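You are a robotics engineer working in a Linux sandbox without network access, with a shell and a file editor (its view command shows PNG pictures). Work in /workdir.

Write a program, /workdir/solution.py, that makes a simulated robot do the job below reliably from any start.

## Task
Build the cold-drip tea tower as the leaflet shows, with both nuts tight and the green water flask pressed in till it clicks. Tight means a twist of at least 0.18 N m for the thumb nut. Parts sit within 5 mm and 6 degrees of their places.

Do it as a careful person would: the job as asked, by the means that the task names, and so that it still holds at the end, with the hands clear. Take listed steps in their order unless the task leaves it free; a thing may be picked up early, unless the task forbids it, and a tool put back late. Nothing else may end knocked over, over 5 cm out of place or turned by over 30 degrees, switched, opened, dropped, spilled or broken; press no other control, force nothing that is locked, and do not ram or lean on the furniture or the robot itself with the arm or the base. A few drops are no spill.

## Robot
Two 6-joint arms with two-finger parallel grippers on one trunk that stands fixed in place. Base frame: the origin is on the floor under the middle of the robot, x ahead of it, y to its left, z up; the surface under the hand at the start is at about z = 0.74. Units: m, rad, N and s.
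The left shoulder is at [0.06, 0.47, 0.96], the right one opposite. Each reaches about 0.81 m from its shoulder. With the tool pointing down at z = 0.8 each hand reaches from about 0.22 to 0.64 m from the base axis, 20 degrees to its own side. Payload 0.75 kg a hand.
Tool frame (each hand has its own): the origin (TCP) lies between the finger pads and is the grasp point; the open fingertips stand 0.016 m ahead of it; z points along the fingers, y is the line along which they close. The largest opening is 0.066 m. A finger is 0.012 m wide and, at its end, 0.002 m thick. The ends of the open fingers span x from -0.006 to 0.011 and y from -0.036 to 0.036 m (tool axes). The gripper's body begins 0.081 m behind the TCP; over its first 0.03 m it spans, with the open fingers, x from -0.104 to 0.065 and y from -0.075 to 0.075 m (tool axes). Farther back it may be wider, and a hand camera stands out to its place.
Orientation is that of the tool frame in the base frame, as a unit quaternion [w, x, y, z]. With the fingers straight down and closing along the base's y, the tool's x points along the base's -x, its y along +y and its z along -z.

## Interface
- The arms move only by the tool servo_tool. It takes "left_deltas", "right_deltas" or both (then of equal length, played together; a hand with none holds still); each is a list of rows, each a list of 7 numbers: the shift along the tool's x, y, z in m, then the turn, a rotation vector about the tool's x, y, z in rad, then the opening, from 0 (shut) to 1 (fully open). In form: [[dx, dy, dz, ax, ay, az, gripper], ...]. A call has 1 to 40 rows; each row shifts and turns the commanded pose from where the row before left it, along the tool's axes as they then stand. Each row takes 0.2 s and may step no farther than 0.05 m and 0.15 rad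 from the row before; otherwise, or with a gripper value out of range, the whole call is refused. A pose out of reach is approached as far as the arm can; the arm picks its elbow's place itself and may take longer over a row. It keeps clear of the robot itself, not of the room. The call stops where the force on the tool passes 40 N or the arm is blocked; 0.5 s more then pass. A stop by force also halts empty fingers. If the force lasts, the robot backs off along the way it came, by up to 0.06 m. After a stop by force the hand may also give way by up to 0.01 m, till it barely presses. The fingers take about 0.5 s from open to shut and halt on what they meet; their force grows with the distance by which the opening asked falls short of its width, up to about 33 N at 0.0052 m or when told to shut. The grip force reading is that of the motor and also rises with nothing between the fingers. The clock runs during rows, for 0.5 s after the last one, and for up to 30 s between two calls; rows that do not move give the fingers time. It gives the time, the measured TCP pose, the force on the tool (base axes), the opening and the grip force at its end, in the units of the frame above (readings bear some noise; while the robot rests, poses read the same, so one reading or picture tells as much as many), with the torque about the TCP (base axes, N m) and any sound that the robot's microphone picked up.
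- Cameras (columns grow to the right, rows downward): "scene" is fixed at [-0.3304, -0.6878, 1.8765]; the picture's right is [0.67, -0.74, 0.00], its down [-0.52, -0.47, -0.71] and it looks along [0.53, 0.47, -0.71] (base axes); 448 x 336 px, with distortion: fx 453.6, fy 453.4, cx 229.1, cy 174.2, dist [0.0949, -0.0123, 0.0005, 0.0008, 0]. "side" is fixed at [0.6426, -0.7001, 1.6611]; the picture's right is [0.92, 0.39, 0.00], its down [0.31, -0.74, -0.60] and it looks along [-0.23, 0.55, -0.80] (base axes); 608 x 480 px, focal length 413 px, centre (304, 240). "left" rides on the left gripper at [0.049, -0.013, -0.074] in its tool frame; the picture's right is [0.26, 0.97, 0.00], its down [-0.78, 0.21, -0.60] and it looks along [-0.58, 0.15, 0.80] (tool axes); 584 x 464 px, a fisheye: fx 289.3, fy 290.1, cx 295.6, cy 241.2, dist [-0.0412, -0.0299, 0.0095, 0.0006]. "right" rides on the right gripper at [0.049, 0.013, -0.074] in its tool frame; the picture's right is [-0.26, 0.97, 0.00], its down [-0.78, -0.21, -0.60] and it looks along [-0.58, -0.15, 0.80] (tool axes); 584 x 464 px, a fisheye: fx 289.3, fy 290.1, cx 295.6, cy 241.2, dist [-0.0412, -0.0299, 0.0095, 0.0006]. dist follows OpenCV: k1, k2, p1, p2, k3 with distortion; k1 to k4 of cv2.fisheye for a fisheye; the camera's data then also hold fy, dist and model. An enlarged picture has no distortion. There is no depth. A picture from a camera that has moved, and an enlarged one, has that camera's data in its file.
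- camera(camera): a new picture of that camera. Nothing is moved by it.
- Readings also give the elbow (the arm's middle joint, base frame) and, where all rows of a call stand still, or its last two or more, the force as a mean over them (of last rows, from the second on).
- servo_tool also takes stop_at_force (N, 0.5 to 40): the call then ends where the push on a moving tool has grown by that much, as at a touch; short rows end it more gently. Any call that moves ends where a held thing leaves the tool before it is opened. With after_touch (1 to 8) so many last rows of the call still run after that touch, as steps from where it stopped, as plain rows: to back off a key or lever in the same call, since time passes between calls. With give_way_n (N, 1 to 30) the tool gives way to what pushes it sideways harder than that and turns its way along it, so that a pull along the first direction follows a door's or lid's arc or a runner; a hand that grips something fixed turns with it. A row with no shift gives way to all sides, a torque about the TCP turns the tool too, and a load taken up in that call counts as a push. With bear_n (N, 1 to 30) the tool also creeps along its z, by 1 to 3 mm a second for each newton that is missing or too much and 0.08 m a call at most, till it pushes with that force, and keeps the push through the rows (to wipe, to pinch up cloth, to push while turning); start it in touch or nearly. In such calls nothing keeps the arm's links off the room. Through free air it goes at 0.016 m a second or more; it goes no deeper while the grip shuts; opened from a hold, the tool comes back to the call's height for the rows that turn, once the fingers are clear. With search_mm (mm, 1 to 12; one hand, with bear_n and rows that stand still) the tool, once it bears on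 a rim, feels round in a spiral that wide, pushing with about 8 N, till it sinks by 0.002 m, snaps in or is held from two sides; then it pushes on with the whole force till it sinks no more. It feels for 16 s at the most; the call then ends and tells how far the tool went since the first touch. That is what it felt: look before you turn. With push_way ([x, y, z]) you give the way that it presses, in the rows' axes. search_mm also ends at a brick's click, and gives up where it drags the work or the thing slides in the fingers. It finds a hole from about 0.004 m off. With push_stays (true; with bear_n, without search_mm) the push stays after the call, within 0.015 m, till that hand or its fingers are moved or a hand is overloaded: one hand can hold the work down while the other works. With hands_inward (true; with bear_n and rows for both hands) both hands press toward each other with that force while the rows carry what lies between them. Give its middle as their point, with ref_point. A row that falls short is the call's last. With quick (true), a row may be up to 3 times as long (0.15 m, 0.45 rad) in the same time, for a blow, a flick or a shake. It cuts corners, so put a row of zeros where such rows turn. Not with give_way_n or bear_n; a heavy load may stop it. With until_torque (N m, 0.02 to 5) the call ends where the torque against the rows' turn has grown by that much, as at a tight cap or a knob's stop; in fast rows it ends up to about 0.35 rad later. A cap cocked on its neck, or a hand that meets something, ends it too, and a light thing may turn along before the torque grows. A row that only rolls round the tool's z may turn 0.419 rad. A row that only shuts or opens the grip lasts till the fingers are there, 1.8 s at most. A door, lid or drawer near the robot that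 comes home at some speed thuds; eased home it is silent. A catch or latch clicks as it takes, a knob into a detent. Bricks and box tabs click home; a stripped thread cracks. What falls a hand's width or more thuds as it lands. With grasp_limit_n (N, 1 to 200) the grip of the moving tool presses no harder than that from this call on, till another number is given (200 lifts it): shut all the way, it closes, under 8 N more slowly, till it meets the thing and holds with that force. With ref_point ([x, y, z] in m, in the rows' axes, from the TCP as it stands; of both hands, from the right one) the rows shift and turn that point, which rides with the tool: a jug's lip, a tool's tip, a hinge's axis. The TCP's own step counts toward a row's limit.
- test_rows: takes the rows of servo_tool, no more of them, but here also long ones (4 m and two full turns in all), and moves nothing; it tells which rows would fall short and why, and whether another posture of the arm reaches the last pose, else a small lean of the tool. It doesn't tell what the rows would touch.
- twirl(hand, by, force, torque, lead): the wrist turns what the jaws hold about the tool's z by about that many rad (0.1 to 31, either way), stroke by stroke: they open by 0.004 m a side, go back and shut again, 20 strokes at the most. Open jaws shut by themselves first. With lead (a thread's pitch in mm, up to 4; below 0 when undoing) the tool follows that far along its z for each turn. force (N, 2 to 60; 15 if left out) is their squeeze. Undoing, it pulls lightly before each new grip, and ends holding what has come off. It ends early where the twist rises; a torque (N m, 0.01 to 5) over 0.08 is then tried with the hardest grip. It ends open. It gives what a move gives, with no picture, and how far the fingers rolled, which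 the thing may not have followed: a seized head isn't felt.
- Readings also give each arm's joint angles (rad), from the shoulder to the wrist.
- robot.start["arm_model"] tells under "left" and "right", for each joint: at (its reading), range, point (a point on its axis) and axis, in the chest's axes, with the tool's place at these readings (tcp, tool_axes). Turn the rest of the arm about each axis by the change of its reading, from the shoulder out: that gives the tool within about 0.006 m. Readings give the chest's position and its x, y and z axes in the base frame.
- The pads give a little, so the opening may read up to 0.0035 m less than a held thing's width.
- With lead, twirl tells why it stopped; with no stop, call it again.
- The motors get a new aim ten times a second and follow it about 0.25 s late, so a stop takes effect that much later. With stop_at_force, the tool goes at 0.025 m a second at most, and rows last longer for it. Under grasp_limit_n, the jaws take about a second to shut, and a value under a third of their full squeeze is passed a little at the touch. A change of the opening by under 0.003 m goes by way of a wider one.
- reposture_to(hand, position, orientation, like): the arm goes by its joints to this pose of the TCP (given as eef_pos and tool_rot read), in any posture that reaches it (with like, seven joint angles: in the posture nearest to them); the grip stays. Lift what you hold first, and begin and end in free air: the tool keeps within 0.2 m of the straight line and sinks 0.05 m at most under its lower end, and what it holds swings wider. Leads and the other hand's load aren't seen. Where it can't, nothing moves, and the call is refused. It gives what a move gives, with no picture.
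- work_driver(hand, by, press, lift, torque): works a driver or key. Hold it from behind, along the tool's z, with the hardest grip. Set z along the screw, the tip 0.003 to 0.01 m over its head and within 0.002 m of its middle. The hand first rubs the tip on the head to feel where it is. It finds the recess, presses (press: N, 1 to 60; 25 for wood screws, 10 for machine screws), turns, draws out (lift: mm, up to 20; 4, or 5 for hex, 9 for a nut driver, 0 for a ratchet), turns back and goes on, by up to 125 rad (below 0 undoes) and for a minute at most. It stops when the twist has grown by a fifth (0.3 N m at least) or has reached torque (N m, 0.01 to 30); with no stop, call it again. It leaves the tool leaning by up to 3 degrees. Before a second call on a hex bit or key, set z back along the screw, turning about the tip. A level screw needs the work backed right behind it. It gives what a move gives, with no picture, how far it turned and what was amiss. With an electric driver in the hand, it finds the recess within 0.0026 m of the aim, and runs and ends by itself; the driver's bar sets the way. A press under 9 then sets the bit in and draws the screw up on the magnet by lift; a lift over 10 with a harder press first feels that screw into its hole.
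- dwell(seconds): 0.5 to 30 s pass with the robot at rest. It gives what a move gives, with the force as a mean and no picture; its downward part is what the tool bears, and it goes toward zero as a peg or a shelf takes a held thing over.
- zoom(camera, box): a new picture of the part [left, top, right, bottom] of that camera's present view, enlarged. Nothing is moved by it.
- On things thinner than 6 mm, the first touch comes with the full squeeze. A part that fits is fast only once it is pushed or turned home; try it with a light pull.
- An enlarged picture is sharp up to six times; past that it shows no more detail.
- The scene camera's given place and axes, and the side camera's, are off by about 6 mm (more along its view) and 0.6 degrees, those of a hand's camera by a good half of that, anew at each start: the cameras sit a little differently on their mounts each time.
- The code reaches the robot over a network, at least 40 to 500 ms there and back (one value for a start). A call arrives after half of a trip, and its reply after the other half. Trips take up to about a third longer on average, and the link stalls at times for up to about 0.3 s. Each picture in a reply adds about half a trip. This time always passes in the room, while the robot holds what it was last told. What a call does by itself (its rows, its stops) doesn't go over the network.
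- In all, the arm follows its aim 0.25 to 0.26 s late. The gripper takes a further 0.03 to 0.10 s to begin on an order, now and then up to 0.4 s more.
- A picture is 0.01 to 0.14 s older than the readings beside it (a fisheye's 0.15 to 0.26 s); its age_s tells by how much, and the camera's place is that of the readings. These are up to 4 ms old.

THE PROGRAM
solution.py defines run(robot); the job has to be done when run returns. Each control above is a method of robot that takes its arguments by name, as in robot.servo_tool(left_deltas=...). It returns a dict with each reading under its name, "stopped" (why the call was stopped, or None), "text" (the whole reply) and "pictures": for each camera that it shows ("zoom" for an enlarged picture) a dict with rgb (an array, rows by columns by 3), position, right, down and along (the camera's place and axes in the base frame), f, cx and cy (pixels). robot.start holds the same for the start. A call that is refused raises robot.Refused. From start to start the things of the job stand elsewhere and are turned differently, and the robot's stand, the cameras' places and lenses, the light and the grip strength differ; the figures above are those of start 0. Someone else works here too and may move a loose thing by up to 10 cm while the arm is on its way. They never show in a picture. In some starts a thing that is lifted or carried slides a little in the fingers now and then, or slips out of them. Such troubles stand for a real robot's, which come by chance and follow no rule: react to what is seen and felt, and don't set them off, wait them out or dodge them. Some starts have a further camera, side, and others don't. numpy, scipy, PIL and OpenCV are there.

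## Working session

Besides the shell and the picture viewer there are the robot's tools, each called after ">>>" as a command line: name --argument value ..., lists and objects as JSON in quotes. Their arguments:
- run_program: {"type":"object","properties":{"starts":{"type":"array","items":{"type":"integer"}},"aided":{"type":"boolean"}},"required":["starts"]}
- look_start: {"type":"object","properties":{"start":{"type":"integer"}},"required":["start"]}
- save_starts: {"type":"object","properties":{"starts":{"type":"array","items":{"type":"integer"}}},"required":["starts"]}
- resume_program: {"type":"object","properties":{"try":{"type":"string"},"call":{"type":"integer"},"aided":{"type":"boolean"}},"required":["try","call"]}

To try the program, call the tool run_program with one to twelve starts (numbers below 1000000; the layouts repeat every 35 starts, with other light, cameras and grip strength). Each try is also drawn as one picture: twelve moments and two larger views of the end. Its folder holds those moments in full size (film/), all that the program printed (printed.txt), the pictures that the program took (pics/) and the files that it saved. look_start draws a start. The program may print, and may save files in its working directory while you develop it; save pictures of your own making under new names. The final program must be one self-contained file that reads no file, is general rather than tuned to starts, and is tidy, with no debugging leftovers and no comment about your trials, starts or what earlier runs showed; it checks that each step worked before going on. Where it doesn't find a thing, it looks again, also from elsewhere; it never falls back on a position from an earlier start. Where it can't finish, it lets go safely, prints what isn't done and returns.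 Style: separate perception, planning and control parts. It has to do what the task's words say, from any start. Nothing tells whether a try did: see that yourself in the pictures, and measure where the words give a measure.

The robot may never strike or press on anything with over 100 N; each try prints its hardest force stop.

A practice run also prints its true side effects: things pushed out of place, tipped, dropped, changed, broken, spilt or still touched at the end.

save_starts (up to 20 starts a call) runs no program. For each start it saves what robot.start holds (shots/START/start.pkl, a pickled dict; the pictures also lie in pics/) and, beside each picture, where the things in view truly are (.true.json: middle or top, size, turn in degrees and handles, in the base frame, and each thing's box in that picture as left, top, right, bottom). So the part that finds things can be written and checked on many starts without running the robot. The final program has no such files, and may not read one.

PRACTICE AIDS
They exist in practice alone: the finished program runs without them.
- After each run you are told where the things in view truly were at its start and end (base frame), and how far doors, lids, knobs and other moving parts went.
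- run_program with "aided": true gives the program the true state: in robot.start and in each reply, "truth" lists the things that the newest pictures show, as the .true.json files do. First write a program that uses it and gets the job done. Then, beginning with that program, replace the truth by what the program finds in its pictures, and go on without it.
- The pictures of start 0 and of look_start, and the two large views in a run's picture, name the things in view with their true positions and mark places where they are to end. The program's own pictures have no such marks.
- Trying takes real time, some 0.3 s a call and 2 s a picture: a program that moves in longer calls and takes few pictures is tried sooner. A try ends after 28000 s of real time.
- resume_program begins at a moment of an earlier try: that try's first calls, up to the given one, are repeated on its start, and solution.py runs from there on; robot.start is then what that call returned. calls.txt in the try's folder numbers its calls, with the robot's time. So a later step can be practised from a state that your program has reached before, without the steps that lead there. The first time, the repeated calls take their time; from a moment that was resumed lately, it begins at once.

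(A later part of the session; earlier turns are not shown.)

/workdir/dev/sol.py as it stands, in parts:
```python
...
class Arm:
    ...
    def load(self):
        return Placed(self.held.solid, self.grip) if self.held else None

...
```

>>> run_program --starts '[8,10,11,13,18,19,12,74,76,50,44,35]' --aided true

```text
start 8: the program ran to its end; ended at 2377 s after 1675 calls; force stops 0; side effects: none; picture: runs/028_start8/film.png
truly, at the start (base frame, m): tower post middle [0.487, 0.156, 0.751], turned -92.0 degrees; tower post middle [0.495, 0.2, 0.751], turned -90.0 degrees; square-holed shelf middle [0.43, -0.192, 0.746], turned 1.0 degrees; round-holed shelf middle [0.679, -0.21, 0.746], turned 9.0 degrees; glass carafe middle [0.609, 0.407, 0.782], turned -152.0 degrees; china funnel middle [0.42, 0.39, 0.75], turned -51.0 degrees; leaf chamber middle [0.422, 0.264, 0.777], turned 89.0 degrees; tall sieve middle [0.317, 0.272, 0.769], turned 59.0 degrees; rolled tea ball middle [0.424, -0.039, 0.754], turned -141.0 degrees; drip spreader middle [0.456, -0.289, 0.748], turned -6.0 degrees; brass dripper middle [0.338, -0.381, 0.76], turned -123.0 degrees; walnut lid middle [0.573, -0.416, 0.753], turned 124.0 degrees; thumb nut middle [0.332, 0.059, 0.753], turned -106.0 degrees; thumb nut middle [0.409, 0.055, 0.753], turned -63.0 degrees; green water flask middle [0.706, -0.375, 0.784], turned -2.0 degrees; tiny dish middle [0.36, -0.075, 0.746], turned -90.0 degrees
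truly, at the end (base frame, m): tower post middle [0.53, 0.068, 0.885], turned -91.0 degrees; tower post middle [0.53, -0.068, 0.885], turned 179.0 degrees; square-holed shelf middle [0.53, 0.0, 0.886], turned 90.0 degrees; round-holed shelf middle [0.53, 0.0, 1.004], turned 91.0 degrees; glass carafe middle [0.531, 0.0, 0.808], turned -86.0 degrees; china funnel middle [0.531, -0.001, 0.852], turned -44.0 degrees; leaf chamber middle [0.531, 0.0, 0.915], turned -152.0 degrees; tall sieve middle [0.531, 0.0, 0.933], turned -177.0 degrees; rolled tea ball middle [0.536, 0.003, 0.921], turned -115.0 degrees; drip spreader middle [0.531, 0.0, 0.965], turned -109.0 degrees; brass dripper middle [0.524, -0.001, 1.012], turned -90.0 degrees; walnut lid middle [0.53, -0.001, 1.114], turned 163.0 degrees; thumb nut middle [0.53, -0.067, 1.023], turned 159.0 degrees; thumb nut middle [0.53, 0.068, 1.023], turned -126.0 degrees; green water flask middle [0.53, -0.001, 1.063], turned 5.0 degrees
Setback: the square-holed shelf slipped out of the fingers
Setback: the fingers slipped off the nut
Setback: the brass dripper slipped out of the fingers
The tower is built.

start 10: the program ran to its end; ended at 1875 s after 1450 calls; force stops 0; side effects: none; picture: runs/028_start10/film.png
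truly, at the start (base frame, m): tower post middle [0.513, 0.16, 0.751], turned -90.0 degrees; tower post middle [0.493, 0.21, 0.751], turned -87.0 degrees; square-holed shelf middle [0.509, -0.153, 0.746], turned -7.0 degrees; round-holed shelf middle [0.539, -0.243, 0.746], turned 4.0 degrees; glass carafe middle [0.588, 0.305, 0.782], turned 56.0 degrees; china funnel middle [0.393, 0.379, 0.75], turned 127.0 degrees; leaf chamber middle [0.468, 0.282, 0.777], turned 57.0 degrees; tall sieve middle [0.507, 0.495, 0.769], turned 111.0 degrees; rolled tea ball middle [0.32, -0.242, 0.754], turned 30.0 degrees; drip spreader middle [0.396, -0.322, 0.748], turned 70.0 degrees; brass dripper middle [0.376, 0.083, 0.76], turned -14.0 degrees; walnut lid middle [0.353, -0.433, 0.753], turned 24.0 degrees; thumb nut middle [0.31, -0.006, 0.753], turned 61.0 degrees; thumb nut middle [0.315, 0.286, 0.753], turned -68.0 degrees; green water flask middle [0.554, -0.331, 0.784], turned -74.0 degrees; tiny dish middle [0.36, -0.075, 0.746], turned -90.0 degrees
truly, at the end (base frame, m): tower post middle [0.53, -0.068, 0.884], turned 179.0 degrees; tower post middle [0.53, 0.068, 0.884], turned -92.0 degrees; square-holed shelf middle [0.53, 0.0, 0.886], turned 90.0 degrees; round-holed shelf middle [0.53, 0.001, 1.004], turned 91.0 degrees; glass carafe middle [0.53, 0.0, 0.808], turned 13.0 degrees; china funnel middle [0.531, 0.0, 0.852], turned 141.0 degrees; leaf chamber middle [0.53, 0.001, 0.914], turned 7.0 degrees; tall sieve middle [0.529, 0.001, 0.933], turned 18.0 degrees; rolled tea ball middle [0.53, 0.007, 0.921], turned -38.0 degrees; drip spreader middle [0.529, 0.001, 0.964], turned 62.0 degrees; brass dripper middle [0.524, 0.0, 1.012], turned -89.0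 degrees; walnut lid middle [0.529, 0.0, 1.114], turned 1.0 degrees; thumb nut middle [0.53, -0.068, 1.023], turned -41.0 degrees; thumb nut middle [0.53, 0.068, 1.023], turned 23.0 degrees; green water flask middle [0.53, 0.0, 1.063], turned 15.0 degrees
Setback: the thumb nut is no longer where it was
The tower is built.

start 11: the program ran to its end; ended at 2231 s after 1447 calls; force stops 0; side effects: none; picture: runs/028_start11/film.png
truly, at the start (base frame, m): tower post middle [0.449, 0.106, 0.751], turned -91.0 degrees; tower post middle [0.445, 0.149, 0.751], turned -90.0 degrees; square-holed shelf middle [0.496, -0.205, 0.746], turned 2.0 degrees; round-holed shelf middle [0.683, -0.197, 0.746], turned 111.0 degrees; glass carafe middle [0.467, 0.396, 0.782], turned -96.0 degrees; china funnel middle [0.293, 0.369, 0.75], turned -4.0 degrees; leaf chamber middle [0.57, 0.285, 0.777], turned -39.0 degrees; tall sieve middle [0.416, 0.297, 0.769], turned 154.0 degrees; rolled tea ball middle [0.359, -0.053, 0.754], turned 39.0 degrees; drip spreader middle [0.471, -0.334, 0.748], turned -179.0 degrees; brass dripper middle [0.391, -0.307, 0.76], turned -70.0 degrees; walnut lid middle [0.308, -0.266, 0.753], turned -9.0 degrees; thumb nut middle [0.356, 0.205, 0.753], turned 30.0 degrees; thumb nut middle [0.347, 0.022, 0.753], turned -2.0 degrees; green water flask middle [0.29, -0.385, 0.784], turned 168.0 degrees; tiny dish middle [0.31, -0.125, 0.746], turned -90.0 degrees
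truly, at the end (base frame, m): tower post middle [0.48, 0.018, 0.885], turned 178.0 degrees; tower post middle [0.48, -0.118, 0.885], turned 179.0 degrees; square-holed shelf middle [0.48, -0.05, 0.886], turned 90.0 degrees; round-holed shelf middle [0.479, -0.05, 1.004], turned 90.0 degrees; glass carafe middle [0.48, -0.051, 0.808], turned -2.0 degrees; china funnel middle [0.481, -0.051, 0.852], turned 88.0 degrees; leaf chamber middle [0.481, -0.05, 0.915], turned 25.0 degrees; tall sieve middle [0.48, -0.051, 0.933], turned -96.0 degrees; rolled tea ball middle [0.486, -0.05, 0.921], turned 120.0 degrees; drip spreader middle [0.48, -0.051, 0.965], turned 73.0 degrees; brass dripper middle [0.473, -0.05, 1.012], turned -90.0 degrees; walnut lid middle [0.478, -0.051, 1.114], turned -108.0 degrees; thumb nut middle [0.48, 0.018, 1.023], turned -79.0 degrees; thumb nut middle [0.48, -0.118, 1.023], turned -65.0 degrees; green water flask middle [0.479, -0.05, 1.063], turned -47.0 degrees
Setback: the leaf chamber slipped out of the fingers
The tower is built.

start 13: the program ran to its end; ended at 1891 s after 1413 calls; force stops 0; side effects: none; picture: runs/028_start13/film.png
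truly, at the start (base frame, m): tower post middle [0.442, 0.096, 0.751], turned -88.0 degrees; tower post middle [0.454, 0.147, 0.751], turned -88.0 degrees; square-holed shelf middle [0.595, -0.438, 0.746], turned 36.0 degrees; round-holed shelf middle [0.645, -0.226, 0.746], turned 116.0 degrees; glass carafe middle [0.564, 0.212, 0.782], turned 96.0 degrees; china funnel middle [0.314, 0.279, 0.75], turned 1.0 degrees; leaf chamber middle [0.437, 0.222, 0.777], turned -38.0 degrees; tall sieve middle [0.464, 0.341, 0.769], turned 106.0 degrees; rolled tea ball middle [0.281, -0.365, 0.754], turned 168.0 degrees; drip spreader middle [0.35, -0.044, 0.748], turned -25.0 degrees; brass dripper middle [0.367, -0.226, 0.76], turned 174.0 degrees; walnut lid middle [0.346, -0.455, 0.753], turned 125.0 degrees; thumb nut middle [0.273, -0.279, 0.753], turned 108.0 degrees; thumb nut middle [0.466, -0.244, 0.753], turned -174.0 degrees; green water flask middle [0.382, -0.317, 0.784], turned -89.0 degrees; tiny dish middle [0.31, -0.125, 0.746], turned -90.0 degrees
truly, at the end (base frame, m): tower post middle [0.48, -0.118, 0.885], turned 179.0 degrees; tower post middle [0.48, 0.018, 0.885], turned -92.0 degrees; square-holed shelf middle [0.48, -0.05, 0.886], turned 90.0 degrees; round-holed shelf middle [0.48, -0.05, 1.004], turned 91.0 degrees; glass carafe middle [0.48, -0.051, 0.808], turned 177.0 degrees; china funnel middle [0.48, -0.05, 0.852], turned 77.0 degrees; leaf chamber middle [0.48, -0.05, 0.915], turned -86.0 degrees; tall sieve middle [0.48, -0.05, 0.933], turned -153.0 degrees; rolled tea ball middle [0.482, -0.051, 0.922], turned 36.0 degrees; drip spreader middle [0.48, -0.05, 0.965], turned -66.0 degrees; brass dripper middle [0.474, -0.05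, 1.012], turned -89.0 degrees; walnut lid middle [0.479, -0.05, 1.114], turned -86.0 degrees; thumb nut middle [0.48, 0.018, 1.023], turned -111.0 degrees; thumb nut middle [0.48, -0.118, 1.023], turned 80.0 degrees; green water flask middle [0.48, -0.05, 1.063], turned -13.0 degrees
Setback: the green water flask slipped out of the fingers
The tower is built.

start 18: the program ran to its end; ended at 2178 s after 1597 calls; force stops 0; side effects: none; picture: runs/028_start18/film.png
truly, at the start (base frame, m): tower post middle [0.498, 0.146, 0.751], turned -96.0 degrees; tower post middle [0.445, 0.2, 0.751], turned -90.0 degrees; square-holed shelf middle [0.536, -0.145, 0.746], turned -4.0 degrees; round-holed shelf middle [0.465, -0.239, 0.746], turned 7.0 degrees; glass carafe middle [0.485, 0.272, 0.782], turned -30.0 degrees; china funnel middle [0.373, 0.288, 0.75], turned 89.0 degrees; leaf chamber middle [0.595, 0.289, 0.777], turned -37.0 degrees; tall sieve middle [0.448, 0.4, 0.769], turned 102.0 degrees; rolled tea ball middle [0.593, -0.03, 0.754], turned 91.0 degrees; drip spreader middle [0.272, -0.195, 0.748], turned -139.0 degrees; brass dripper middle [0.294, -0.342, 0.76], turned 163.0 degrees; walnut lid middle [0.514, -0.385, 0.753], turned -136.0 degrees; thumb nut middle [0.277, 0.039, 0.753], turned -8.0 degrees; thumb nut middle [0.334, 0.007, 0.753], turned 1.0 degrees; green water flask middle [0.679, -0.33, 0.784], turned 7.0 degrees; tiny dish middle [0.31, -0.075, 0.746], turned -90.0 degrees
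truly, at the end (base frame, m): tower post middle [0.496, 0.071, 0.885], turned -95.0 degrees; tower post middle [0.488, -0.065, 0.885], turned 175.0 degrees; square-holed shelf middle [0.492, 0.003, 0.886], turned 86.0 degrees; round-holed shelf middle [0.491, 0.003, 1.004], turned 87.0 degrees; glass carafe middle [0.492, 0.003, 0.808], turned -87.0 degrees; china funnel middle [0.492, 0.003, 0.852], turned 127.0 degrees; leaf chamber middle [0.493, 0.003, 0.915], turned -86.0 degrees; tall sieve middle [0.492, 0.003, 0.933], turned 22.0 degrees; rolled tea ball middle [0.495, 0.003, 0.921], turned 63.0 degrees; drip spreader middle [0.493, 0.004, 0.964], turned 122.0 degrees; brass dripper middle [0.294, -0.342, 0.76], turned 163.0 degrees; walnut lid middle [0.514, -0.385, 0.753], turned -136.0 degrees; thumb nut middle [0.488, -0.065, 1.023], turned -112.0 degrees; thumb nut middle [0.496, 0.07, 1.023], turned -72.0 degrees; green water flask middle [0.679, -0.33, 0.784], turned 7.0 degrees
Setback: the square-holed shelf isn't where it was left
Setback: the fingers slipped off the nut
Setback: the fingers slipped off the nut
Setback: the fingers slipped off the nut
Setback: the fingers slipped off the nut
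Setback: the thumb nut doesn't sit right
Setback: the fingers slipped off the nut
Setback: the fingers slipped off the nut
Setback: the fingers slipped off the nut
Setback: the fingers slipped off the nut
Setback: the thumb nut doesn't sit right
Setback: the fingers slipped off the nut
Setback: the fingers slipped off the nut
Setback: the fingers slipped off the nut
Giving up: too many setbacks
Not done: thumb nut, brass dripper, green water flask, walnut lid

start 19: the program ran to its end; ended at 2195 s after 1642 calls; force stops 0; side effects: none; picture: runs/028_start19/film.png
truly, at the start (base frame, m): tower post middle [0.492, 0.048, 0.751], turned -95.0 degrees; tower post middle [0.495, 0.1, 0.751], turned -90.0 degrees; square-holed shelf middle [0.496, -0.276, 0.746], turned -2.0 degrees; round-holed shelf middle [0.709, -0.387, 0.746], turned 36.0 degrees; glass carafe middle [0.59, 0.208, 0.782], turned -110.0 degrees; china funnel middle [0.337, 0.334, 0.75], turned 45.0 degrees; leaf chamber middle [0.491, 0.248, 0.777], turned -163.0 degrees; tall sieve middle [0.436, 0.166, 0.769], turned -166.0 degrees; rolled tea ball middle [0.375, -0.014, 0.754], turned -118.0 degrees; drip spreader middle [0.317, -0.246, 0.748], turned 179.0 degrees; brass dripper middle [0.46, -0.465, 0.76], turned 78.0 degrees; walnut lid middle [0.56, -0.42, 0.753], turned -103.0 degrees; thumb nut middle [0.34, 0.151, 0.753], turned -172.0 degrees; thumb nut middle [0.371, -0.11, 0.753], turned -53.0 degrees; green water flask middle [0.707, -0.525, 0.784], turned 10.0 degrees; tiny dish middle [0.36, -0.175, 0.746], turned -90.0 degrees
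truly, at the end (base frame, m): tower post middle [0.53, -0.167, 0.885], turned -1.0 degrees; tower post middle [0.53, -0.032, 0.885], turned 178.0 degrees; square-holed shelf middle [0.53, -0.1, 0.886], turned 90.0 degrees; round-holed shelf middle [0.53, -0.1, 1.004], turned 91.0 degrees; glass carafe middle [0.53, -0.1, 0.808], turned 74.0 degrees; china funnel middle [0.53, -0.099, 0.852], turned -149.0 degrees; leaf chamber middle [0.53, -0.1, 0.915], turned -156.0 degrees; tall sieve middle [0.529, -0.1, 0.933], turned 157.0 degrees; rolled tea ball middle [0.529, -0.099, 0.922], turned 150.0 degrees; drip spreader middle [0.528, -0.1, 0.965], turned -93.0 degrees; brass dripper middle [0.524, -0.1, 1.012], turned -88.0 degrees; walnut lid middle [0.529, -0.101, 1.114], turned -146.0 degrees; thumb nut middle [0.53, -0.032, 1.023], turned -95.0 degrees; thumb nut middle [0.53, -0.167, 1.023], turned -178.0 degrees; green water flask middle [0.53, -0.1, 1.063], turned 23.0 degrees
Setback: stopped in row 2 (left hand): the arm was blocked; the commanded pose is now the measured one
Setback: the post isn't where it was left
Setback: the left arm has no free path
Setback: the left arm can't change its posture: it found no way there; nothing moved
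Setback: the fingers don't get round the sieve
Setback: the sieve is no longer where it was
The tower is built.

start 12: the program ran to its end; ended at 1855 s after 1383 calls; force stops 0; side effects: none; picture: runs/028_start12/film.png
truly, at the start (base frame, m): tower post middle [0.441, 0.09, 0.751], turned -92.0 degrees; tower post middle [0.442, 0.152, 0.751], turned -92.0 degrees; square-holed shelf middle [0.441, -0.219, 0.746], turned -8.0 degrees; round-holed shelf middle [0.666, -0.319, 0.746], turned -2.0 degrees; glass carafe middle [0.575, 0.23, 0.782], turned 151.0 degrees; china funnel middle [0.524, 0.36, 0.75], turned -11.0 degrees; leaf chamber middle [0.314, 0.234, 0.777], turned -116.0 degrees; tall sieve middle [0.35, 0.368, 0.769], turned -74.0 degrees; rolled tea ball middle [0.608, -0.119, 0.754], turned 166.0 degrees; drip spreader middle [0.287, -0.245, 0.748], turned -104.0 degrees; brass dripper middle [0.383, -0.429, 0.76], turned 11.0 degrees; walnut lid middle [0.519, -0.446, 0.753], turned 31.0 degrees; thumb nut middle [0.38, 0.026, 0.753], turned 85.0 degrees; thumb nut middle [0.305, 0.019, 0.753], turned -164.0 degrees; green water flask middle [0.66, -0.428, 0.784], turned -151.0 degrees; tiny dish middle [0.31, -0.125, 0.746], turned -90.0 degrees
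truly, at the end (base frame, m): tower post middle [0.48, 0.018, 0.885], turned 178.0 degrees; tower post middle [0.48, -0.118, 0.885], turned 179.0 degrees; square-holed shelf middle [0.48, -0.05, 0.886], turned 90.0 degrees; round-holed shelf middle [0.48, -0.049, 1.004], turned 90.0 degrees; glass carafe middle [0.48, -0.049, 0.808], turned 110.0 degrees; china funnel middle [0.48, -0.05, 0.852], turned -80.0 degrees; leaf chamber middle [0.48, -0.049, 0.915], turned 27.0 degrees; tall sieve middle [0.48, -0.049, 0.933], turned -168.0 degrees; rolled tea ball middle [0.48, -0.048, 0.922], turned 102.0 degrees; drip spreader middle [0.48, -0.048, 0.965], turned 54.0 degrees; brass dripper middle [0.474, -0.05, 1.012], turned -90.0 degrees; walnut lid middle [0.479, -0.05, 1.114], turned 146.0 degrees; thumb nut middle [0.48, 0.018, 1.023], turned 148.0 degrees; thumb nut middle [0.48, -0.118, 1.023], turned 115.0 degrees; green water flask middle [0.48, -0.05, 1.063], turned -155.0 degrees
Setback: the square-holed shelf is no longer where it was
Setback: the thumb nut slipped out of the fingers
Setback: the green water flask is no longer where it was
The tower is built.

start 74: the program ran to its end; ended at 2530 s after 1540 calls; force stops 0; side effects: none; picture: runs/028_start74/film.png
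truly, at the start (base frame, m): tower post middle [0.568, 0.052, 0.751], turned -89.0 degrees; tower post middle [0.553, 0.127, 0.751], turned -92.0 degrees; square-holed shelf middle [0.598, -0.256, 0.746], turned 0.0 degrees; round-holed shelf middle [0.724, -0.345, 0.746], turned 3.0 degrees; glass carafe middle [0.633, 0.219, 0.782], turned 176.0 degrees; china funnel middle [0.366, -0.026, 0.75], turned -142.0 degrees; leaf chamber middle [0.64, 0.347, 0.777], turned 40.0 degrees; tall sieve middle [0.363, 0.193, 0.769], turned -99.0 degrees; rolled tea ball middle [0.466, -0.219, 0.754], turned -147.0 degrees; drip spreader middle [0.392, -0.268, 0.748], turned 120.0 degrees; brass dripper middle [0.394, -0.365, 0.76], turned -90.0 degrees; walnut lid middle [0.555, -0.45, 0.753], turned 77.0 degrees; thumb nut middle [0.544, 0.178, 0.753], turned 97.0 degrees; thumb nut middle [0.447, -0.016, 0.753], turned -160.0 degrees; green water flask middle [0.659, -0.453, 0.784], turned 5.0 degrees; tiny dish middle [0.41, -0.175, 0.746], turned -90.0 degrees
truly, at the end (base frame, m): tower post middle [0.58, -0.168, 0.884], turned -2.0 degrees; tower post middle [0.58, -0.032, 0.885], turned -92.0 degrees; square-holed shelf middle [0.58, -0.1, 0.886], turned 90.0 degrees; round-holed shelf middle [0.58, -0.099, 1.004], turned 91.0 degrees; glass carafe middle [0.58, -0.1, 0.808], turned 132.0 degrees; china funnel middle [0.581, -0.1, 0.852], turned 109.0 degrees; leaf chamber middle [0.58, -0.1, 0.915], turned -117.0 degrees; tall sieve middle [0.58, -0.1, 0.933], turned -144.0 degrees; rolled tea ball middle [0.579, -0.1, 0.922], turned -86.0 degrees; drip spreader middle [0.579, -0.1, 0.965], turned -146.0 degrees; brass dripper middle [0.574, -0.1, 1.012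], turned -89.0 degrees; walnut lid middle [0.579, -0.1, 1.114], turned -174.0 degrees; thumb nut middle [0.58, -0.032, 1.023], turned 100.0 degrees; thumb nut middle [0.58, -0.168, 1.023], turned 106.0 degrees; green water flask middle [0.58, -0.1, 1.063], turned 85.0 degrees
The tower is built.

start 76: the program ran to its end; ended at 2610 s after 1554 calls; force stops 0; side effects: none; picture: runs/028_start76/film.png
truly, at the start (base frame, m): tower post middle [0.542, 0.005, 0.751], turned -89.0 degrees; tower post middle [0.547, 0.073, 0.751], turned -95.0 degrees; square-holed shelf middle [0.733, -0.249, 0.746], turned -97.0 degrees; round-holed shelf middle [0.597, -0.395, 0.746], turned 4.0 degrees; glass carafe middle [0.659, 0.163, 0.782], turned 67.0 degrees; china funnel middle [0.628, 0.319, 0.75], turned 22.0 degrees; leaf chamber middle [0.522, 0.246, 0.777], turned 90.0 degrees; tall sieve middle [0.393, 0.152, 0.769], turned 114.0 degrees; rolled tea ball middle [0.457, -0.158, 0.754], turned -41.0 degrees; drip spreader middle [0.439, -0.482, 0.748], turned -103.0 degrees; brass dripper middle [0.459, -0.306, 0.76], turned 5.0 degrees; walnut lid middle [0.59, -0.565, 0.753], turned -136.0 degrees; thumb nut middle [0.443, -0.081, 0.753], turned -33.0 degrees; thumb nut middle [0.375, -0.303, 0.753], turned 114.0 degrees; green water flask middle [0.534, -0.302, 0.784], turned -3.0 degrees; tiny dish middle [0.41, -0.225, 0.746], turned -90.0 degrees
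truly, at the end (base frame, m): tower post middle [0.58, -0.218, 0.885], turned -90.0 degrees; tower post middle [0.58, -0.082, 0.885], turned -91.0 degrees; square-holed shelf middle [0.58, -0.15, 0.886], turned -90.0 degrees; round-holed shelf middle [0.58, -0.15, 1.004], turned 90.0 degrees; glass carafe middle [0.58, -0.149, 0.808], turned 138.0 degrees; china funnel middle [0.581, -0.149, 0.852], turned -152.0 degrees; leaf chamber middle [0.58, -0.149, 0.915], turned -56.0 degrees; tall sieve middle [0.58, -0.149, 0.933], turned 54.0 degrees; rolled tea ball middle [0.579, -0.154, 0.921], turned 8.0 degrees; drip spreader middle [0.581, -0.148, 0.965], turned 142.0 degrees; brass dripper middle [0.574, -0.15, 1.012], turned -90.0 degrees; walnut lid middle [0.58, -0.151, 1.114], turned -155.0 degrees; thumb nut middle [0.58, -0.217, 1.023], turned -145.0 degrees; thumb nut middle [0.58, -0.082, 1.023], turned 108.0 degrees; green water flask middle [0.58, -0.15, 1.063], turned -51.0 degrees
Setback: the glass carafe slipped out of the fingers
Setback: the china funnel is no longer where it was
Setback: the square-holed shelf isn't where it was left
Setback: the fingers missed the thumb nut
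The tower is built.

start 50: the program ran to its end; ended at 2238 s after 1456 calls; force stops 0; side effects: none; picture: runs/028_start50/film.png
truly, at the start (base frame, m): tower post middle [0.514, 0.024, 0.751], turned -91.0 degrees; tower post middle [0.452, 0.108, 0.751], turned -95.0 degrees; square-holed shelf middle [0.444, -0.279, 0.746], turned -7.0 degrees; round-holed shelf middle [0.665, -0.275, 0.746], turned -165.0 degrees; glass carafe middle [0.6, 0.201, 0.782], turned -130.0 degrees; china funnel middle [0.404, 0.219, 0.75], turned 4.0 degrees; leaf chamber middle [0.607, 0.29, 0.777], turned 100.0 degrees; tall sieve middle [0.316, 0.3, 0.769], turned -2.0 degrees; rolled tea ball middle [0.296, -0.203, 0.754], turned -115.0 degrees; drip spreader middle [0.434, -0.417, 0.748], turned 9.0 degrees; brass dripper middle [0.482, -0.524, 0.76], turned -35.0 degrees; walnut lid middle [0.724, -0.435, 0.753], turned 77.0 degrees; thumb nut middle [0.31, 0.045, 0.753], turned 66.0 degrees; thumb nut middle [0.657, -0.042, 0.753], turned 47.0 degrees; green water flask middle [0.568, -0.475, 0.784], turned 97.0 degrees; tiny dish middle [0.36, -0.175, 0.746], turned -90.0 degrees
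truly, at the end (base frame, m): tower post middle [0.53, -0.167, 0.884], turned -91.0 degrees; tower post middle [0.53, -0.032, 0.885], turned 178.0 degrees; square-holed shelf middle [0.53, -0.1, 0.886], turned 90.0 degrees; round-holed shelf middle [0.53, -0.1, 1.004], turned -89.0 degrees; glass carafe middle [0.531, -0.099, 0.808], turned 75.0 degrees; china funnel middle [0.531, -0.099, 0.852], turned -124.0 degrees; leaf chamber middle [0.53, -0.1, 0.915], turned 99.0 degrees; tall sieve middle [0.53, -0.1, 0.933], turned -1.0 degrees; drip spreader middle [0.53, -0.1, 0.965], turned 114.0 degrees; brass dripper middle [0.524, -0.101, 1.012], turned -89.0 degrees; walnut lid middle [0.529, -0.101, 1.114], turned 143.0 degrees; thumb nut middle [0.53, -0.167, 1.023], turned 18.0 degrees; thumb nut middle [0.53, -0.032, 1.023], turned 158.0 degrees; green water flask middle [0.53, -0.1, 1.063], turned -149.0 degrees
The tower is built.

start 44: the program ran to its end; ended at 1824 s after 1477 calls; force stops 0; side effects: none; picture: runs/028_start44/film.png
truly, at the start (base frame, m): tower post middle [0.442, 0.193, 0.751], turned -90.0 degrees; tower post middle [0.437, 0.252, 0.751], turned -89.0 degrees; square-holed shelf middle [0.49, -0.141, 0.746], turned 2.0 degrees; round-holed shelf middle [0.508, -0.24, 0.746], turned 13.0 degrees; glass carafe middle [0.284, 0.507, 0.782], turned 118.0 degrees; china funnel middle [0.361, 0.366, 0.75], turned -96.0 degrees; leaf chamber middle [0.458, 0.324, 0.777], turned 132.0 degrees; tall sieve middle [0.398, 0.542, 0.769], turned -66.0 degrees; rolled tea ball middle [0.288, 0.123, 0.754], turned 142.0 degrees; drip spreader middle [0.285, -0.294, 0.748], turned 148.0 degrees; brass dripper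 middle [0.261, -0.175, 0.76], turned 20.0 degrees; walnut lid middle [0.505, -0.353, 0.753], turned 9.0 degrees; thumb nut middle [0.316, -0.095, 0.753], turned 118.0 degrees; thumb nut middle [0.284, 0.305, 0.753], turned 152.0 degrees; green water flask middle [0.668, -0.217, 0.784], turned -56.0 degrees; tiny dish middle [0.31, -0.025, 0.746], turned -90.0 degrees
truly, at the end (base frame, m): tower post middle [0.48, -0.017, 0.885], turned 179.0 degrees; tower post middle [0.48, 0.118, 0.885], turned -92.0 degrees; square-holed shelf middle [0.48, 0.05, 0.886], turned 90.0 degrees; round-holed shelf middle [0.479, 0.05, 1.004], turned 90.0 degrees; glass carafe middle [0.48, 0.05, 0.808], turned -27.0 degrees; china funnel middle [0.48, 0.049, 0.852], turned 180.0 degrees; leaf chamber middle [0.48, 0.051, 0.915], turned 60.0 degrees; tall sieve middle [0.481, 0.05, 0.933], turned 163.0 degrees; rolled tea ball middle [0.487, 0.051, 0.921], turned -152.0 degrees; drip spreader middle [0.482, 0.051, 0.965], turned 12.0 degrees; brass dripper middle [0.473, 0.05, 1.012], turned -89.0 degrees; walnut lid middle [0.48, 0.049, 1.114], turned 45.0 degrees; thumb nut middle [0.48, -0.017, 1.023], turned 7.0 degrees; thumb nut middle [0.48, 0.118, 1.023], turned -108.0 degrees; green water flask middle [0.479, 0.05, 1.063], turned 2.0 degrees
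Setback: the china funnel is no longer where it was
Setback: the right arm can't change its posture: it found no way there; nothing moved
Setback: the right arm can't change its posture: it found no way there; nothing moved
Setback: the fingers slipped off the nut
Setback: the fingers slipped off the nut
The tower is built.

start 35: the program ran to its end; ended at 1997 s after 1384 calls; force stops 0; side effects: none; picture: runs/028_start35/film.png
truly, at the start (base frame, m): tower post middle [0.521, 0.109, 0.751], turned -90.0 degrees; tower post middle [0.399, 0.163, 0.751], turned -87.0 degrees; square-holed shelf middle [0.556, -0.213, 0.746], turned -6.0 degrees; round-holed shelf middle [0.748, -0.348, 0.746], turned 88.0 degrees; glass carafe middle [0.557, 0.242, 0.782], turned -56.0 degrees; china funnel middle [0.59, 0.393, 0.75], turned 40.0 degrees; leaf chamber middle [0.358, 0.388, 0.777], turned -94.0 degrees; tall sieve middle [0.38, 0.256, 0.769], turned 75.0 degrees; rolled tea ball middle [0.283, -0.01, 0.754], turned 6.0 degrees; drip spreader middle [0.288, -0.205, 0.748], turned 169.0 degrees; brass dripper middle [0.512, -0.36, 0.76], turned 42.0 degrees; walnut lid middle [0.366, -0.301, 0.753], turned -100.0 degrees; thumb nut middle [0.277, 0.11, 0.753], turned 85.0 degrees; thumb nut middle [0.35, 0.03, 0.753], turned -177.0 degrees; green water flask middle [0.423, -0.45, 0.784], turned 112.0 degrees; tiny dish middle [0.31, -0.125, 0.746], turned -90.0 degrees
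truly, at the end (base frame, m): tower post middle [0.48, 0.018, 0.884], turned 178.0 degrees; tower post middle [0.48, -0.118, 0.884], turned 179.0 degrees; square-holed shelf middle [0.48, -0.05, 0.886], turned 90.0 degrees; round-holed shelf middle [0.48, -0.05, 1.004], turned 91.0 degrees; glass carafe middle [0.48, -0.05, 0.808], turned -99.0 degrees; china funnel middle [0.48, -0.05, 0.852], turned 99.0 degrees; leaf chamber middle [0.48, -0.051, 0.914], turned 22.0 degrees; tall sieve middle [0.48, -0.051, 0.933], turned -166.0 degrees; drip spreader middle [0.48, -0.051, 0.964], turned -90.0 degrees; brass dripper middle [0.474, -0.05, 1.012], turned -89.0 degrees; walnut lid middle [0.479, -0.05, 1.114], turned -98.0 degrees; thumb nut middle [0.48, 0.018, 1.023], turned 168.0 degrees; thumb nut middle [0.48, -0.118, 1.023], turned 117.0 degrees; green water flask middle [0.48, -0.05, 1.063], turned -145.0 degrees
Setback: the round-holed shelf isn't where it was left
The tower is built.
```

```bash
cd /workdir; sort -k2 -n /tmp/mem.log | tail -2; awk 'NR%100==0' /tmp/mem.log | tr '\n' ';'; for r in runs/028_*; do echo == $r; cat $r/printed.txt | cut -c1-150 | uniq -c | tail -12; done
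```

```text
00:31:18 2876 1108 12.20
00:31:23 2885 1099 12.19
00:34:11 2465 1519 5.20;00:42:34 2475 1508 2.94;00:50:57 2487 1497 0.97;00:59:18 2486 1498 0.37;01:07:40 2166 1818 0.85;01:16:01 762 3221 0.21;== runs/028_start10
      1 Setback: the thumb nut is no longer where it was
      1 The tower is built.
== runs/028_start11
      1 Setback: the leaf chamber slipped out of the fingers
      1 The tower is built.
== runs/028_start12
      1 Setback: the square-holed shelf is no longer where it was
      1 Setback: the thumb nut slipped out of the fingers
      1 Setback: the green water flask is no longer where it was
      1 The tower is built.
== runs/028_start13
      1 Setback: the green water flask slipped out of the fingers
      1 The tower is built.
== runs/028_start18
      1 Setback: the square-holed shelf isn't where it was left
      4 Setback: the fingers slipped off the nut
      1 Setback: the thumb nut doesn't sit right
      4 Setback: the fingers slipped off the nut
      1 Setback: the thumb nut doesn't sit right
      3 Setback: the fingers slipped off the nut
      1 Giving up: too many setbacks
      1 Not done: thumb nut, brass dripper, green water flask, walnut lid
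== runs/028_start19
      1 Setback: stopped in row 2 (left hand): the arm was blocked; the commanded pose is now the measured one
      1 Setback: the post isn't where it was left
      1 Setback: the left arm has no free path
      1 Setback: the left arm can't change its posture: it found no way there; nothing moved
      1 Setback: the fingers don't get round the sieve
      1 Setback: the sieve is no longer where it was
      1 The tower is built.
== runs/028_start35
      1 Setback: the round-holed shelf isn't where it was left
      1 The tower is built.
== runs/028_start44
      1 Setback: the china funnel is no longer where it was
      2 Setback: the right arm can't change its posture: it found no way there; nothing moved
      2 Setback: the fingers slipped off the nut
      1 The tower is built.
== runs/028_start50
      1 The tower is built.
== runs/028_start74
      1 The tower is built.
== runs/028_start76
      1 Setback: the glass carafe slipped out of the fingers
      1 Setback: the china funnel is no longer where it was
      1 Setback: the square-holed shelf isn't where it was left
      1 Setback: the fingers missed the thumb nut
      1 The tower is built.
== runs/028_start8
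      1 Setback: the square-holed shelf slipped out of the fingers
      1 Setback: the fingers slipped off the nut
      1 Setback: the brass dripper slipped out of the fingers
      1 The tower is built.
```

```bash
cd /workdir; cat > dev/ball.py <<'E'
import pickle,glob,numpy as np,sys
for r in sorted(glob.glob('runs/02[68]_*')):
    out=[];last=None
    for f in sorted(glob.glob(r+'/m/*tower*')):
        T=pickle.load(open(f,'rb'))['truth'];T=T['things'] if isinstance(T,dict) and 'things' in T else T
        b=[x for x in T if 'ball' in x['name']];s=[x for x in T if 'sieve' in x['name']]
        if b and s and b[0]['centre'][2]>.9:
            d=(np.array(b[0]['centre'])-s[0]['centre'])*1e3;k=f.split('_')[-1][:-4]
            if k=='ball': out=[f'held {d[0]:.0f},{d[1]:.0f}'];continue
            if last is None or np.abs(d-last)[:2].max()>1.9: out.append(f'{k} {d[0]:.0f},{d[1]:.0f}');last=d
    print(r[5:],'; '.join(out))
E
./q dev/ball.py; ./lg 028_start18 | awk '/STEP thumb nut/{c++} c>=1' | grep -E "stroke|turning|SETB|measure" | cut -c1-175 | sed -n '6,9p;20,62p'
```

```text
026_start1 held -1,1; spreader -1,1
026_start15 held 1,0; spreader 0,1
026_start16 held -1,0; spreader 0,0
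026_start17 held 1,0; spreader -1,0; nut -1,2
026_start2 held -1,0; spreader 1,0
026_start3 held -1,0; spreader -4,-3
026_start39 held -1,0; spreader -1,4
026_start41 held 0,-1; spreader 0,5
026_start49 held -2,0; spreader -1,0; spreader 1,0; spreader -1,0; nut -3,-3
026_start5 held -1,0; spreader -1,0
026_start7 held 0,0; spreader 0,-1
026_start9 held -1,1; spreader 4,-3; nut 4,-5
028_start10 held -1,0; spreader 1,6
028_start11 held 0,-2; spreader 5,0
028_start12 held 0,0; spreader -1,1
028_start13 held -1,0; spreader 1,0
028_start18 held 1,-1; spreader -5,2; nut -2,4; nut -2,6; nut -1,4; nut 3,3; nut 4,1
028_start19 held 0,-1; spreader 0,1
028_start35 held 0,0; spreader -1,0
028_start44 held 1,0; spreader 1,-1; nut 0,1; nut 6,0
028_start50 held -1,1; spreader -1,1
028_start74 held -1,-1; spreader 0,-1
028_start76 held 0,1; spreader 0,1; nut -2,-6
028_start8 held -1,0; spreader -3,5; nut -4,3; nut 5,3
 684 947 measure nut 0.81 change [0.6 -0.1 0.6 4.9 -12.6 -2.6] off seat [0.7 0 8 4.9 -12.6 0] true [480 -68 1030] y-97.0 t0
 697 963 stroke 120 M [6 5 6 -2 4 10 5 11] net [0 0 0 -2 1 2 -1 2] true [480 -67 1030] y144.0 t0
 709 981 stroke 120 M [8 13 4 0 5 7 4 7] net [2 6 -1 -1 1 -1 -2 -3] true [481 -66 1030] y22.0 t0
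 721 1000 stroke 120 M [8 6 7 4 5 6 10 6] net [1 -2 2 3 1 -1 4 -3] true [482 -68 1029] y-90.0 t0
 866 1210 stroke 120 M [6 7 7 -2 8 7 9 8] net [-2 0 2 -4 3 0 2 -1] true [482 -67 1025] y56.0 t0
 879 1229 stroke 120 M [4 7 5 -2 6 7 8 8] net [-4 0 0 -4 1 0 0 -1] true [482 -67 1024] y-52.0 t0
 891 1247 stroke 120 M [6 9 5 5 12 7 9 12] net [-1 2 0 3 7 0 1 3] true [483 -68 1024] y-161.0 t1
 903 1264 stroke 120 M [7 8 5 1 8 7 8 11] net [0 1 0 -1 3 0 0 2] true [482 -67 1024] y90.0 t1
 917 1284 stroke 120 M [7 8 3 2 7 8 6 8] net [0 1 -2 0 1 1 -2 -1] true [481 -67 1023] y-17.0 t0
 936 1309 stroke 120 M [11 5 7 1 12 18 18 25 29 33 26 22 18 8] net [4 -2 2 -1 6 11 11 17 21 25 18 14 9 -1] true [491 -69 1023] y-104.0 t2
 942 1320 TEXT servo_tool stopped in row 3 (right hand): the held thing left the tool; the commanded pose is now the measured one ['stopped in row 3 (right hand): the held thi
 942 1320 SETBACK nudge the thumb nut slipped out of the fingers
 942 1320 SETBACK do the fingers slipped off the nut
 946 1324 turning r c0.7 t47 sw120 at [485 -69 1037] q[0.5 0.6 0.9 0.8 1.4 -1.3]
 954 1331 measure nut 0.83 change [3.3 0 0.5 1 2.3 29.5] off seat [1 -0.4 0.5 0.9 2.3 -0] true [482 -68 1023] y-105.0 t0
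 966 1346 TEXT servo_tool stopped in row 1 (right hand): the held thing left the tool; the commanded pose is now the measured one ['stopped in row 1 (right hand): the held thi
 966 1346 SETBACK nudge the thumb nut slipped out of the fingers
 966 1346 SETBACK do the fingers slipped off the nut
 970 1350 turning r c0.7 t44 sw120 at [488 -68 1038] q[0.5 0.6 0.9 0.7 1.4 -1.2]
 978 1358 measure nut 0.81 change [0.8 -0.4 0.1 -1.4 1.9 -1.8] off seat [1.1 -0.6 0.5 -1.4 1.9 -0] true [482 -68 1023] y-106.0 t0
 991 1374 TEXT servo_tool stopped in row 2 (right hand): the held thing left the tool; the commanded pose is now the measured one ['stopped in row 2 (right hand): the held thi
 991 1374 SETBACK nudge the thumb nut slipped out of the fingers
 991 1374 SETBACK do the fingers slipped off the nut
 995 1379 turning r c0.8 t47 sw120 at [487 -69 1035] q[0.5 0.6 0.9 0.8 1.4 -1.3]
1004 1398 measure nut 0.82 change [-0.4 -0.4 0 -1.8 -5 -8.1] off seat [0.9 -0.4 0.4 -1.8 -5 -0] true [481 -68 1023] y-107.0 t0
1022 1419 TEXT servo_tool stopped in row 2 (right hand): the held thing left the tool; the commanded pose is now the measured one ['stopped in row 2 (right hand): the held thi
1022 1419 SETBACK nudge the thumb nut slipped out of the fingers
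1022 1419 SETBACK do the fingers slipped off the nut
1026 1423 turning r c0.8 t44 sw120 at [486 -68 1035] q[0.5 0.6 0.9 0.7 1.4 -1.2]
1034 1433 measure nut 0.82 change [4 -5.7 0.2 2.5 -11.1 -1] off seat [4.4 -5.9 0.7 2.5 -11.1 0] true [485 -74 1023] y-102.0 t0
1038 1436 measure nut 0.83 change [4.1 -5.7 0.2 4 -6.2 19] off seat [0.7 -4.9 0.6 4 -6.2 0] true [485 -74 1023] y-102.0 t0
1044 1449 measure nut 0.84 change [1 -4.9 0.1 2.2 3.4 0.1] off seat [2.4 -6.3 0.5 2.2 3.4 0] true [485 -74 1023] y-102.0 t0
1044 1449 SETBACK do the thumb nut doesn't sit right
1046 1453 turning r c0.8 t50 sw120 at [489 -70 1034] q[0.5 0.6 1 0.8 1.4 -1.3]
1053 1470 measure nut 0.82 change [1.1 -3.8 -0.1 6.3 -5.5 17.9] off seat [0.2 -0.1 0.2 6.3 -5.5 0] true [485 -74 1023] y-102.0 t0
1066 1486 stroke 76 M [16 14 7 27 25 22 14 13 24 24 26 11 18 14 7 31 32 24 4 15 16 6 30 22 23 13 3 19] net [11 9 2 20 18 15 9 8 19 19 21 6 13 9 2 24 25 17 -3 11 11 1 24 16 17 
1076 1499 stroke 35 M [28 29 23 10 31 37] net [22 23 17 4 24 30] true [487 -73 1023] y-104.0 t0
1083 1503 measure nut 0.82 change [1.5 -1.9 0.6 -2.4 -19.6 619.6] off seat [0.8 0.1 0.5 3.6 -19.1 -0] true [485 -73 1023] y-103.0 t0
1099 1532 measure nut 0.85 change [0.8 0.7 0.8 -5.2 -22.3 -0] off seat [1.1 1.8 36.3 -4.3 -16.5 0] true [478 64 1067] y-44.0 t1
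1107 1539 measure nut 0.86 change [0 -0.3 -0.6 3.1 0.3 0] off seat [0.8 -1.1 8.9 3.6 -0.4 0] true [476 62 1039] y-44.0 t1
1115 1547 measure nut 0.87 change [-0 -0.2 -0.4 -0.1 1 -0.3] off seat [1.5 1.3 5.6 -5.7 -11.3 -0] true [475 63 1036] y-44.0 t1
1121 1552 measure nut 0.86 change [0.2 0.1 -0 2.5 3.5 -0.3] off seat [2.3 0.6 5.9 -6 -13.3 -0] true [474 62 1036] y-44.0 t1
1127 1556 measure nut 0.85 change [0.1 0.2 -0.2 -6.3 -4.8 -0.4] off seat [0.8 0.4 6 -16.8 -23.1 -0] true [472 61 1036] y-44.0 t1
1133 1561 measure nut 0.85 change [0.3 0.4 -0.3 2.6 10.2 -0.1] off seat [1 -1 5.7 -9.4 1.8 -0] true [471 59 1036] y-44.0 t1
1140 1567 measure nut 0.89 change [-0 0.1 0.2 1.2 -3.3 -0.1] off seat [1.4 -0.8 16.3 13.1 21.9 -0] true [471 60 1047] y-44.0 t3
1147 1572 measure nut 0.84 change [0 0.2 -0.1 -3.7 -6.6 -0.2] off seat [0.1 0.9 8.2 -3.6 -7.9 0] true [469 62 1038] y-44.0 t1
1157 1581 measure nut 0.86 change [-0.6 0.5 -0.4 14.7 8.6 0.2] off seat [0.3 0.1 0.5 3 -12.5 0] true [470 61 1030] y-44.0 t0
```

```bash
cd /workdir; ./lg 028_start18 917 966 | grep -E "nudge|gap|lower" | cut -c1-130 | head -48; ./lg 028_start18 1157 | grep -E "stroke|turning|SETBACK do" | cut -c1-220 | tail -22; cat runs/028_start18/calls.txt | sed -n 925,927p | cut -c1-300
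```

```text
 917 1284  nudge r [-0.7 0.3 0.1] [8.5 7.5 -264.9] went [-0.1 1.2 0] F [-7.2 -1 0] 0.9
 918 1285 gap r (0.0475,) 47.3
 920 1292  nudge r [-0.2 0.4 -7.8] went [-0.2 0.1 -5.4] F [2.8 -0.6 1.3] 1.0
 921 1293  nudge r [0 0 -2.4] went [-0.4 0.1 -4] F [2.5 0.3 1.9] 1.6
 921 1293 lower r miss [0.2 0.3 1.6 -0.9 -0.2 -3.8] F [2 1.5 1.9]
 922 1294 gap r (0, 200) 27.3
 923 1296  nudge r [-0.1 0 0.1] [0 -0 -261.8] went [-0.1 -0.4 -0.2] F [6 -0.5 -0.6] -1.3
 924 1297  nudge r [-0 0.5 -0.6] [10.3 4 -271.4] went [-0.3 0.6 0.1] F [4.9 -0.3 -0.9] -1.5
 925 1298  nudge r [0.2 -0.1 -0.6] [18.1 1.5 -257.9] went [0.4 1.5 0.2] F [4.1 -2 -0.7] -1.2
 926 1299  nudge r [-0.3 -1.6 -0.6] [12.2 8.2 -256.8] went [-0.7 -0.2 0.1] F [3.7 -0.8 -1.2] -1.7
 927 1301  nudge r [0.2 -1.4 -0.6] [12.7 -0.7 -260.9] went [1.2 -1.4 0.4] F [-5.1 -0.1 0.7] 1.4
 928 1302  nudge r [-1 0.1 0.1] [8.6 11.3 -261] went [-0.8 0 -0.2] F [-5.5 -2 0] 0.7
 929 1303  nudge r [-0.2 0 -0.1] [12.4 3.1 -78.4] went [-0.4 0 -0] F [-5.9 -0.9 0.2] 0.9
 930 1304  nudge r [0.2 0 -0] [8 6.7 -74.4] went [-0.1 -0.1 0.1] F [-6.2 -0.8 -0.7] 0.1
 931 1304  nudge r [0.3 0.1 -0.3] [6.6 -1.5 -73.6] went [0.4 -0.3 -0.1] F [-6 -0.6 -0.1] 0.6
 932 1305  nudge r [-0 0.3 -0.1] [2.7 0.5 -68.8] went [-0.1 -0.1 -0] F [-6.6 -1.7 0.1] 0.9
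 933 1306  nudge r [0.1 0.4 -0] [1.5 2.5 -68.4] went [0.7 -0.6 0.1] F [-7.6 -0.7 0.3] 1.2
 934 1307  nudge r [-0.6 1 0.1] [1.2 1.8 -71.9] went [-0.6 1.9 -0.3] F [-6.9 -0.8 -0.1] 0.7
 935 1308  nudge r [0.1 -0.9 -0.1] [3 0.8 -67.3] went [0.6 -0.4 0.1] F [-8.1 -0.8 0.3] 1.3
 936 1309  nudge r [-0.5 -0.5 0.1] [0.8 1.4 -34] went [0.8 3.4 -0.9] F [-6.8 1.5 -1.7] -0.8
 937 1310 gap r (0.0475,) 47.2
 939 1316  nudge r [-0.2 -0.4 -6.5] went [-0.5 -0.9 -4.3] F [2.3 0.4 2.2] 1.9
 940 1317  nudge r [0.3 0.6 -2.2] went [0.5 -0.1 -1.1] F [1 -0.3 1.3] 1.2
 940 1317 lower r miss [-0.5 0.5 -1.1 -3 6.5 -3.9] F [1 0.2 1.3]
 941 1318 gap r (0, 200) 26.5
 942 1320 SETBACK nudge the thumb nut slipped out of the fingers
 943 1321 gap r (0.0475,) 47.3
 944 1322  nudge r [0 0 3] went [1.7 1 8] F [-4.5 0.6 -1.8] -1.1
 945 1323  nudge r [0 0 19.8] went [-0.4 0.8 19.5] F [-4.2 -0.1 -1.7] -0.9
 946 1324 gap r (0.066,) 66.0
 955 1335 gap r (0.0475,) 48.1
 956 1336  nudge r [1.2 -1.4 -12] went [0.6 -1.1 -12] F [2.3 0 0.8] 0.4
 957 1336  nudge r [0.7 -0.3 -12] went [0.5 -0.7 -15] F [3.6 0.1 1.1] 0.6
 958 1337  nudge r [0.1 0.3 -3.9] went [-0.2 0.2 -4.6] F [5.4 0.1 1] 0.3
 958 1337 lower r miss [0.2 0.3 0.7 14 -7.4 3.1] F [4.6 2.8 1]
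 959 1338 gap r (0, 200) 27.1
 960 1340  nudge r [0.3 -0.1 -0.1] [0 -0 -261.8] went [0.1 0.3 0.5] F [6.3 -0.4 -1.8] -2.6
 961 1340  nudge r [0.2 -0.4 -0.6] [11.1 11.4 -84.7] went [0.3 0.5 0.3] F [6 0.2 -0.6] -1.4
 962 1341  nudge r [-0.1 -1 -0.6] [4.7 2.5 -66.8] went [-0.2 -1.4 0.3] F [5.8 -1.3 -0.8] -1.5
 963 1342  nudge r [0.2 0.5 -0.6] [0.3 -1.2 -256.9] went [-0.2 1.1 0.9] F [3.8 -0.9 -0.7] -1.2
 964 1343  nudge r [0.4 -0.6 -1.1] [21.8 11.9 -74.8] went [0.4 0.2 1] F [4.6 -0.5 0.4] -0.2
 965 1344  nudge r [-0 -0.7 -1.8] [1.7 8.9 -68.1] went [0.1 -0 1.2] F [3.7 -0.5 2.2] 1.7
 966 1346 SETBACK nudge the thumb nut slipped out of the fingers
1360 1874 stroke 120 M [7 6 5 5 4 6 6 7] net [-1 -1 0 3 -2 -1 -1 -1] true [470 59 1025] y2.0 t1
1372 1891 stroke 120 M [9 4 5 -1 10 8 9 8] net [1 -3 0 -4 4 1 2 0] true [471 58 1024] y-106.0 t1
1385 1909 stroke 120 M [7 4 4 1 4 6 9 12] net [-1 -3 -1 -2 -2 -1 2 4] true [470 59 1024] y145.0 t1
1398 1928 stroke 120 M [8 8 2 1 10 7 8 9] net [0 1 -3 -1 4 0 1 1] true [470 61 1023] y29.0 t0
1415 1950 stroke 114 M [4 7 4 4 19 22 27 18 13 22 31 32] net [-4 0 0 1 13 16 20 11 6 14 23 24] true [470 61 1023] y-58.0 t0
1423 1962 SETBACK do the fingers slipped off the nut
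1427 1966 turning l c0.7 t44 sw120 at [462 67 1038] q[-1 0.6 1 0.7 1.4 -1.4]
1441 1982 SETBACK do the fingers slipped off the nut
1445 1986 turning l c0.7 t50 sw120 at [461 67 1037] q[-1 0.6 1 0.8 1.3 -1.4]
1460 2002 SETBACK do the fingers slipped off the nut
1464 2006 turning l c0.8 t44 sw120 at [462 67 1035] q[-1 0.6 1 0.7 1.4 -1.4]
1482 2025 SETBACK do the fingers slipped off the nut
1486 2030 turning l c0.7 t47 sw120 at [462 67 1034] q[-1 0.6 1 0.7 1.4 -1.4]
1505 2058 SETBACK do the thumb nut doesn't sit right
1507 2062 turning l c0.8 t50 sw120 at [464 70 1034] q[-1 0.6 1 0.8 1.3 -1.5]
1521 2088 stroke 15 M [22 24 29 24 20 21 25 24 13 31] net [14 16 21 19 15 16 20 19 8 26] true [479 65 1023] y-64.0 t0
1532 2100 SETBACK do the fingers slipped off the nut
1536 2105 turning l c0.8 t53 sw120 at [467 70 1036] q[-1 0.6 1.1 0.9 1.3 -1.5]
1558 2127 SETBACK do the fingers slipped off the nut
1562 2131 turning l c0.9 t53 sw120 at [472 73 1033] q[-1 0.6 1.1 0.9 1.3 -1.5]
1577 2147 stroke 19 M [16 24 28 24 25 -3 23 21 29 31] net [11 19 23 19 20 -8 18 16 24 26] true [486 68 1023] y-67.0 t0
1589 2160 SETBACK do the fingers slipped off the nut
925 1297.9 s servo_tool
926 1299.2 s servo_tool
927 1300.6 s servo_tool
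```

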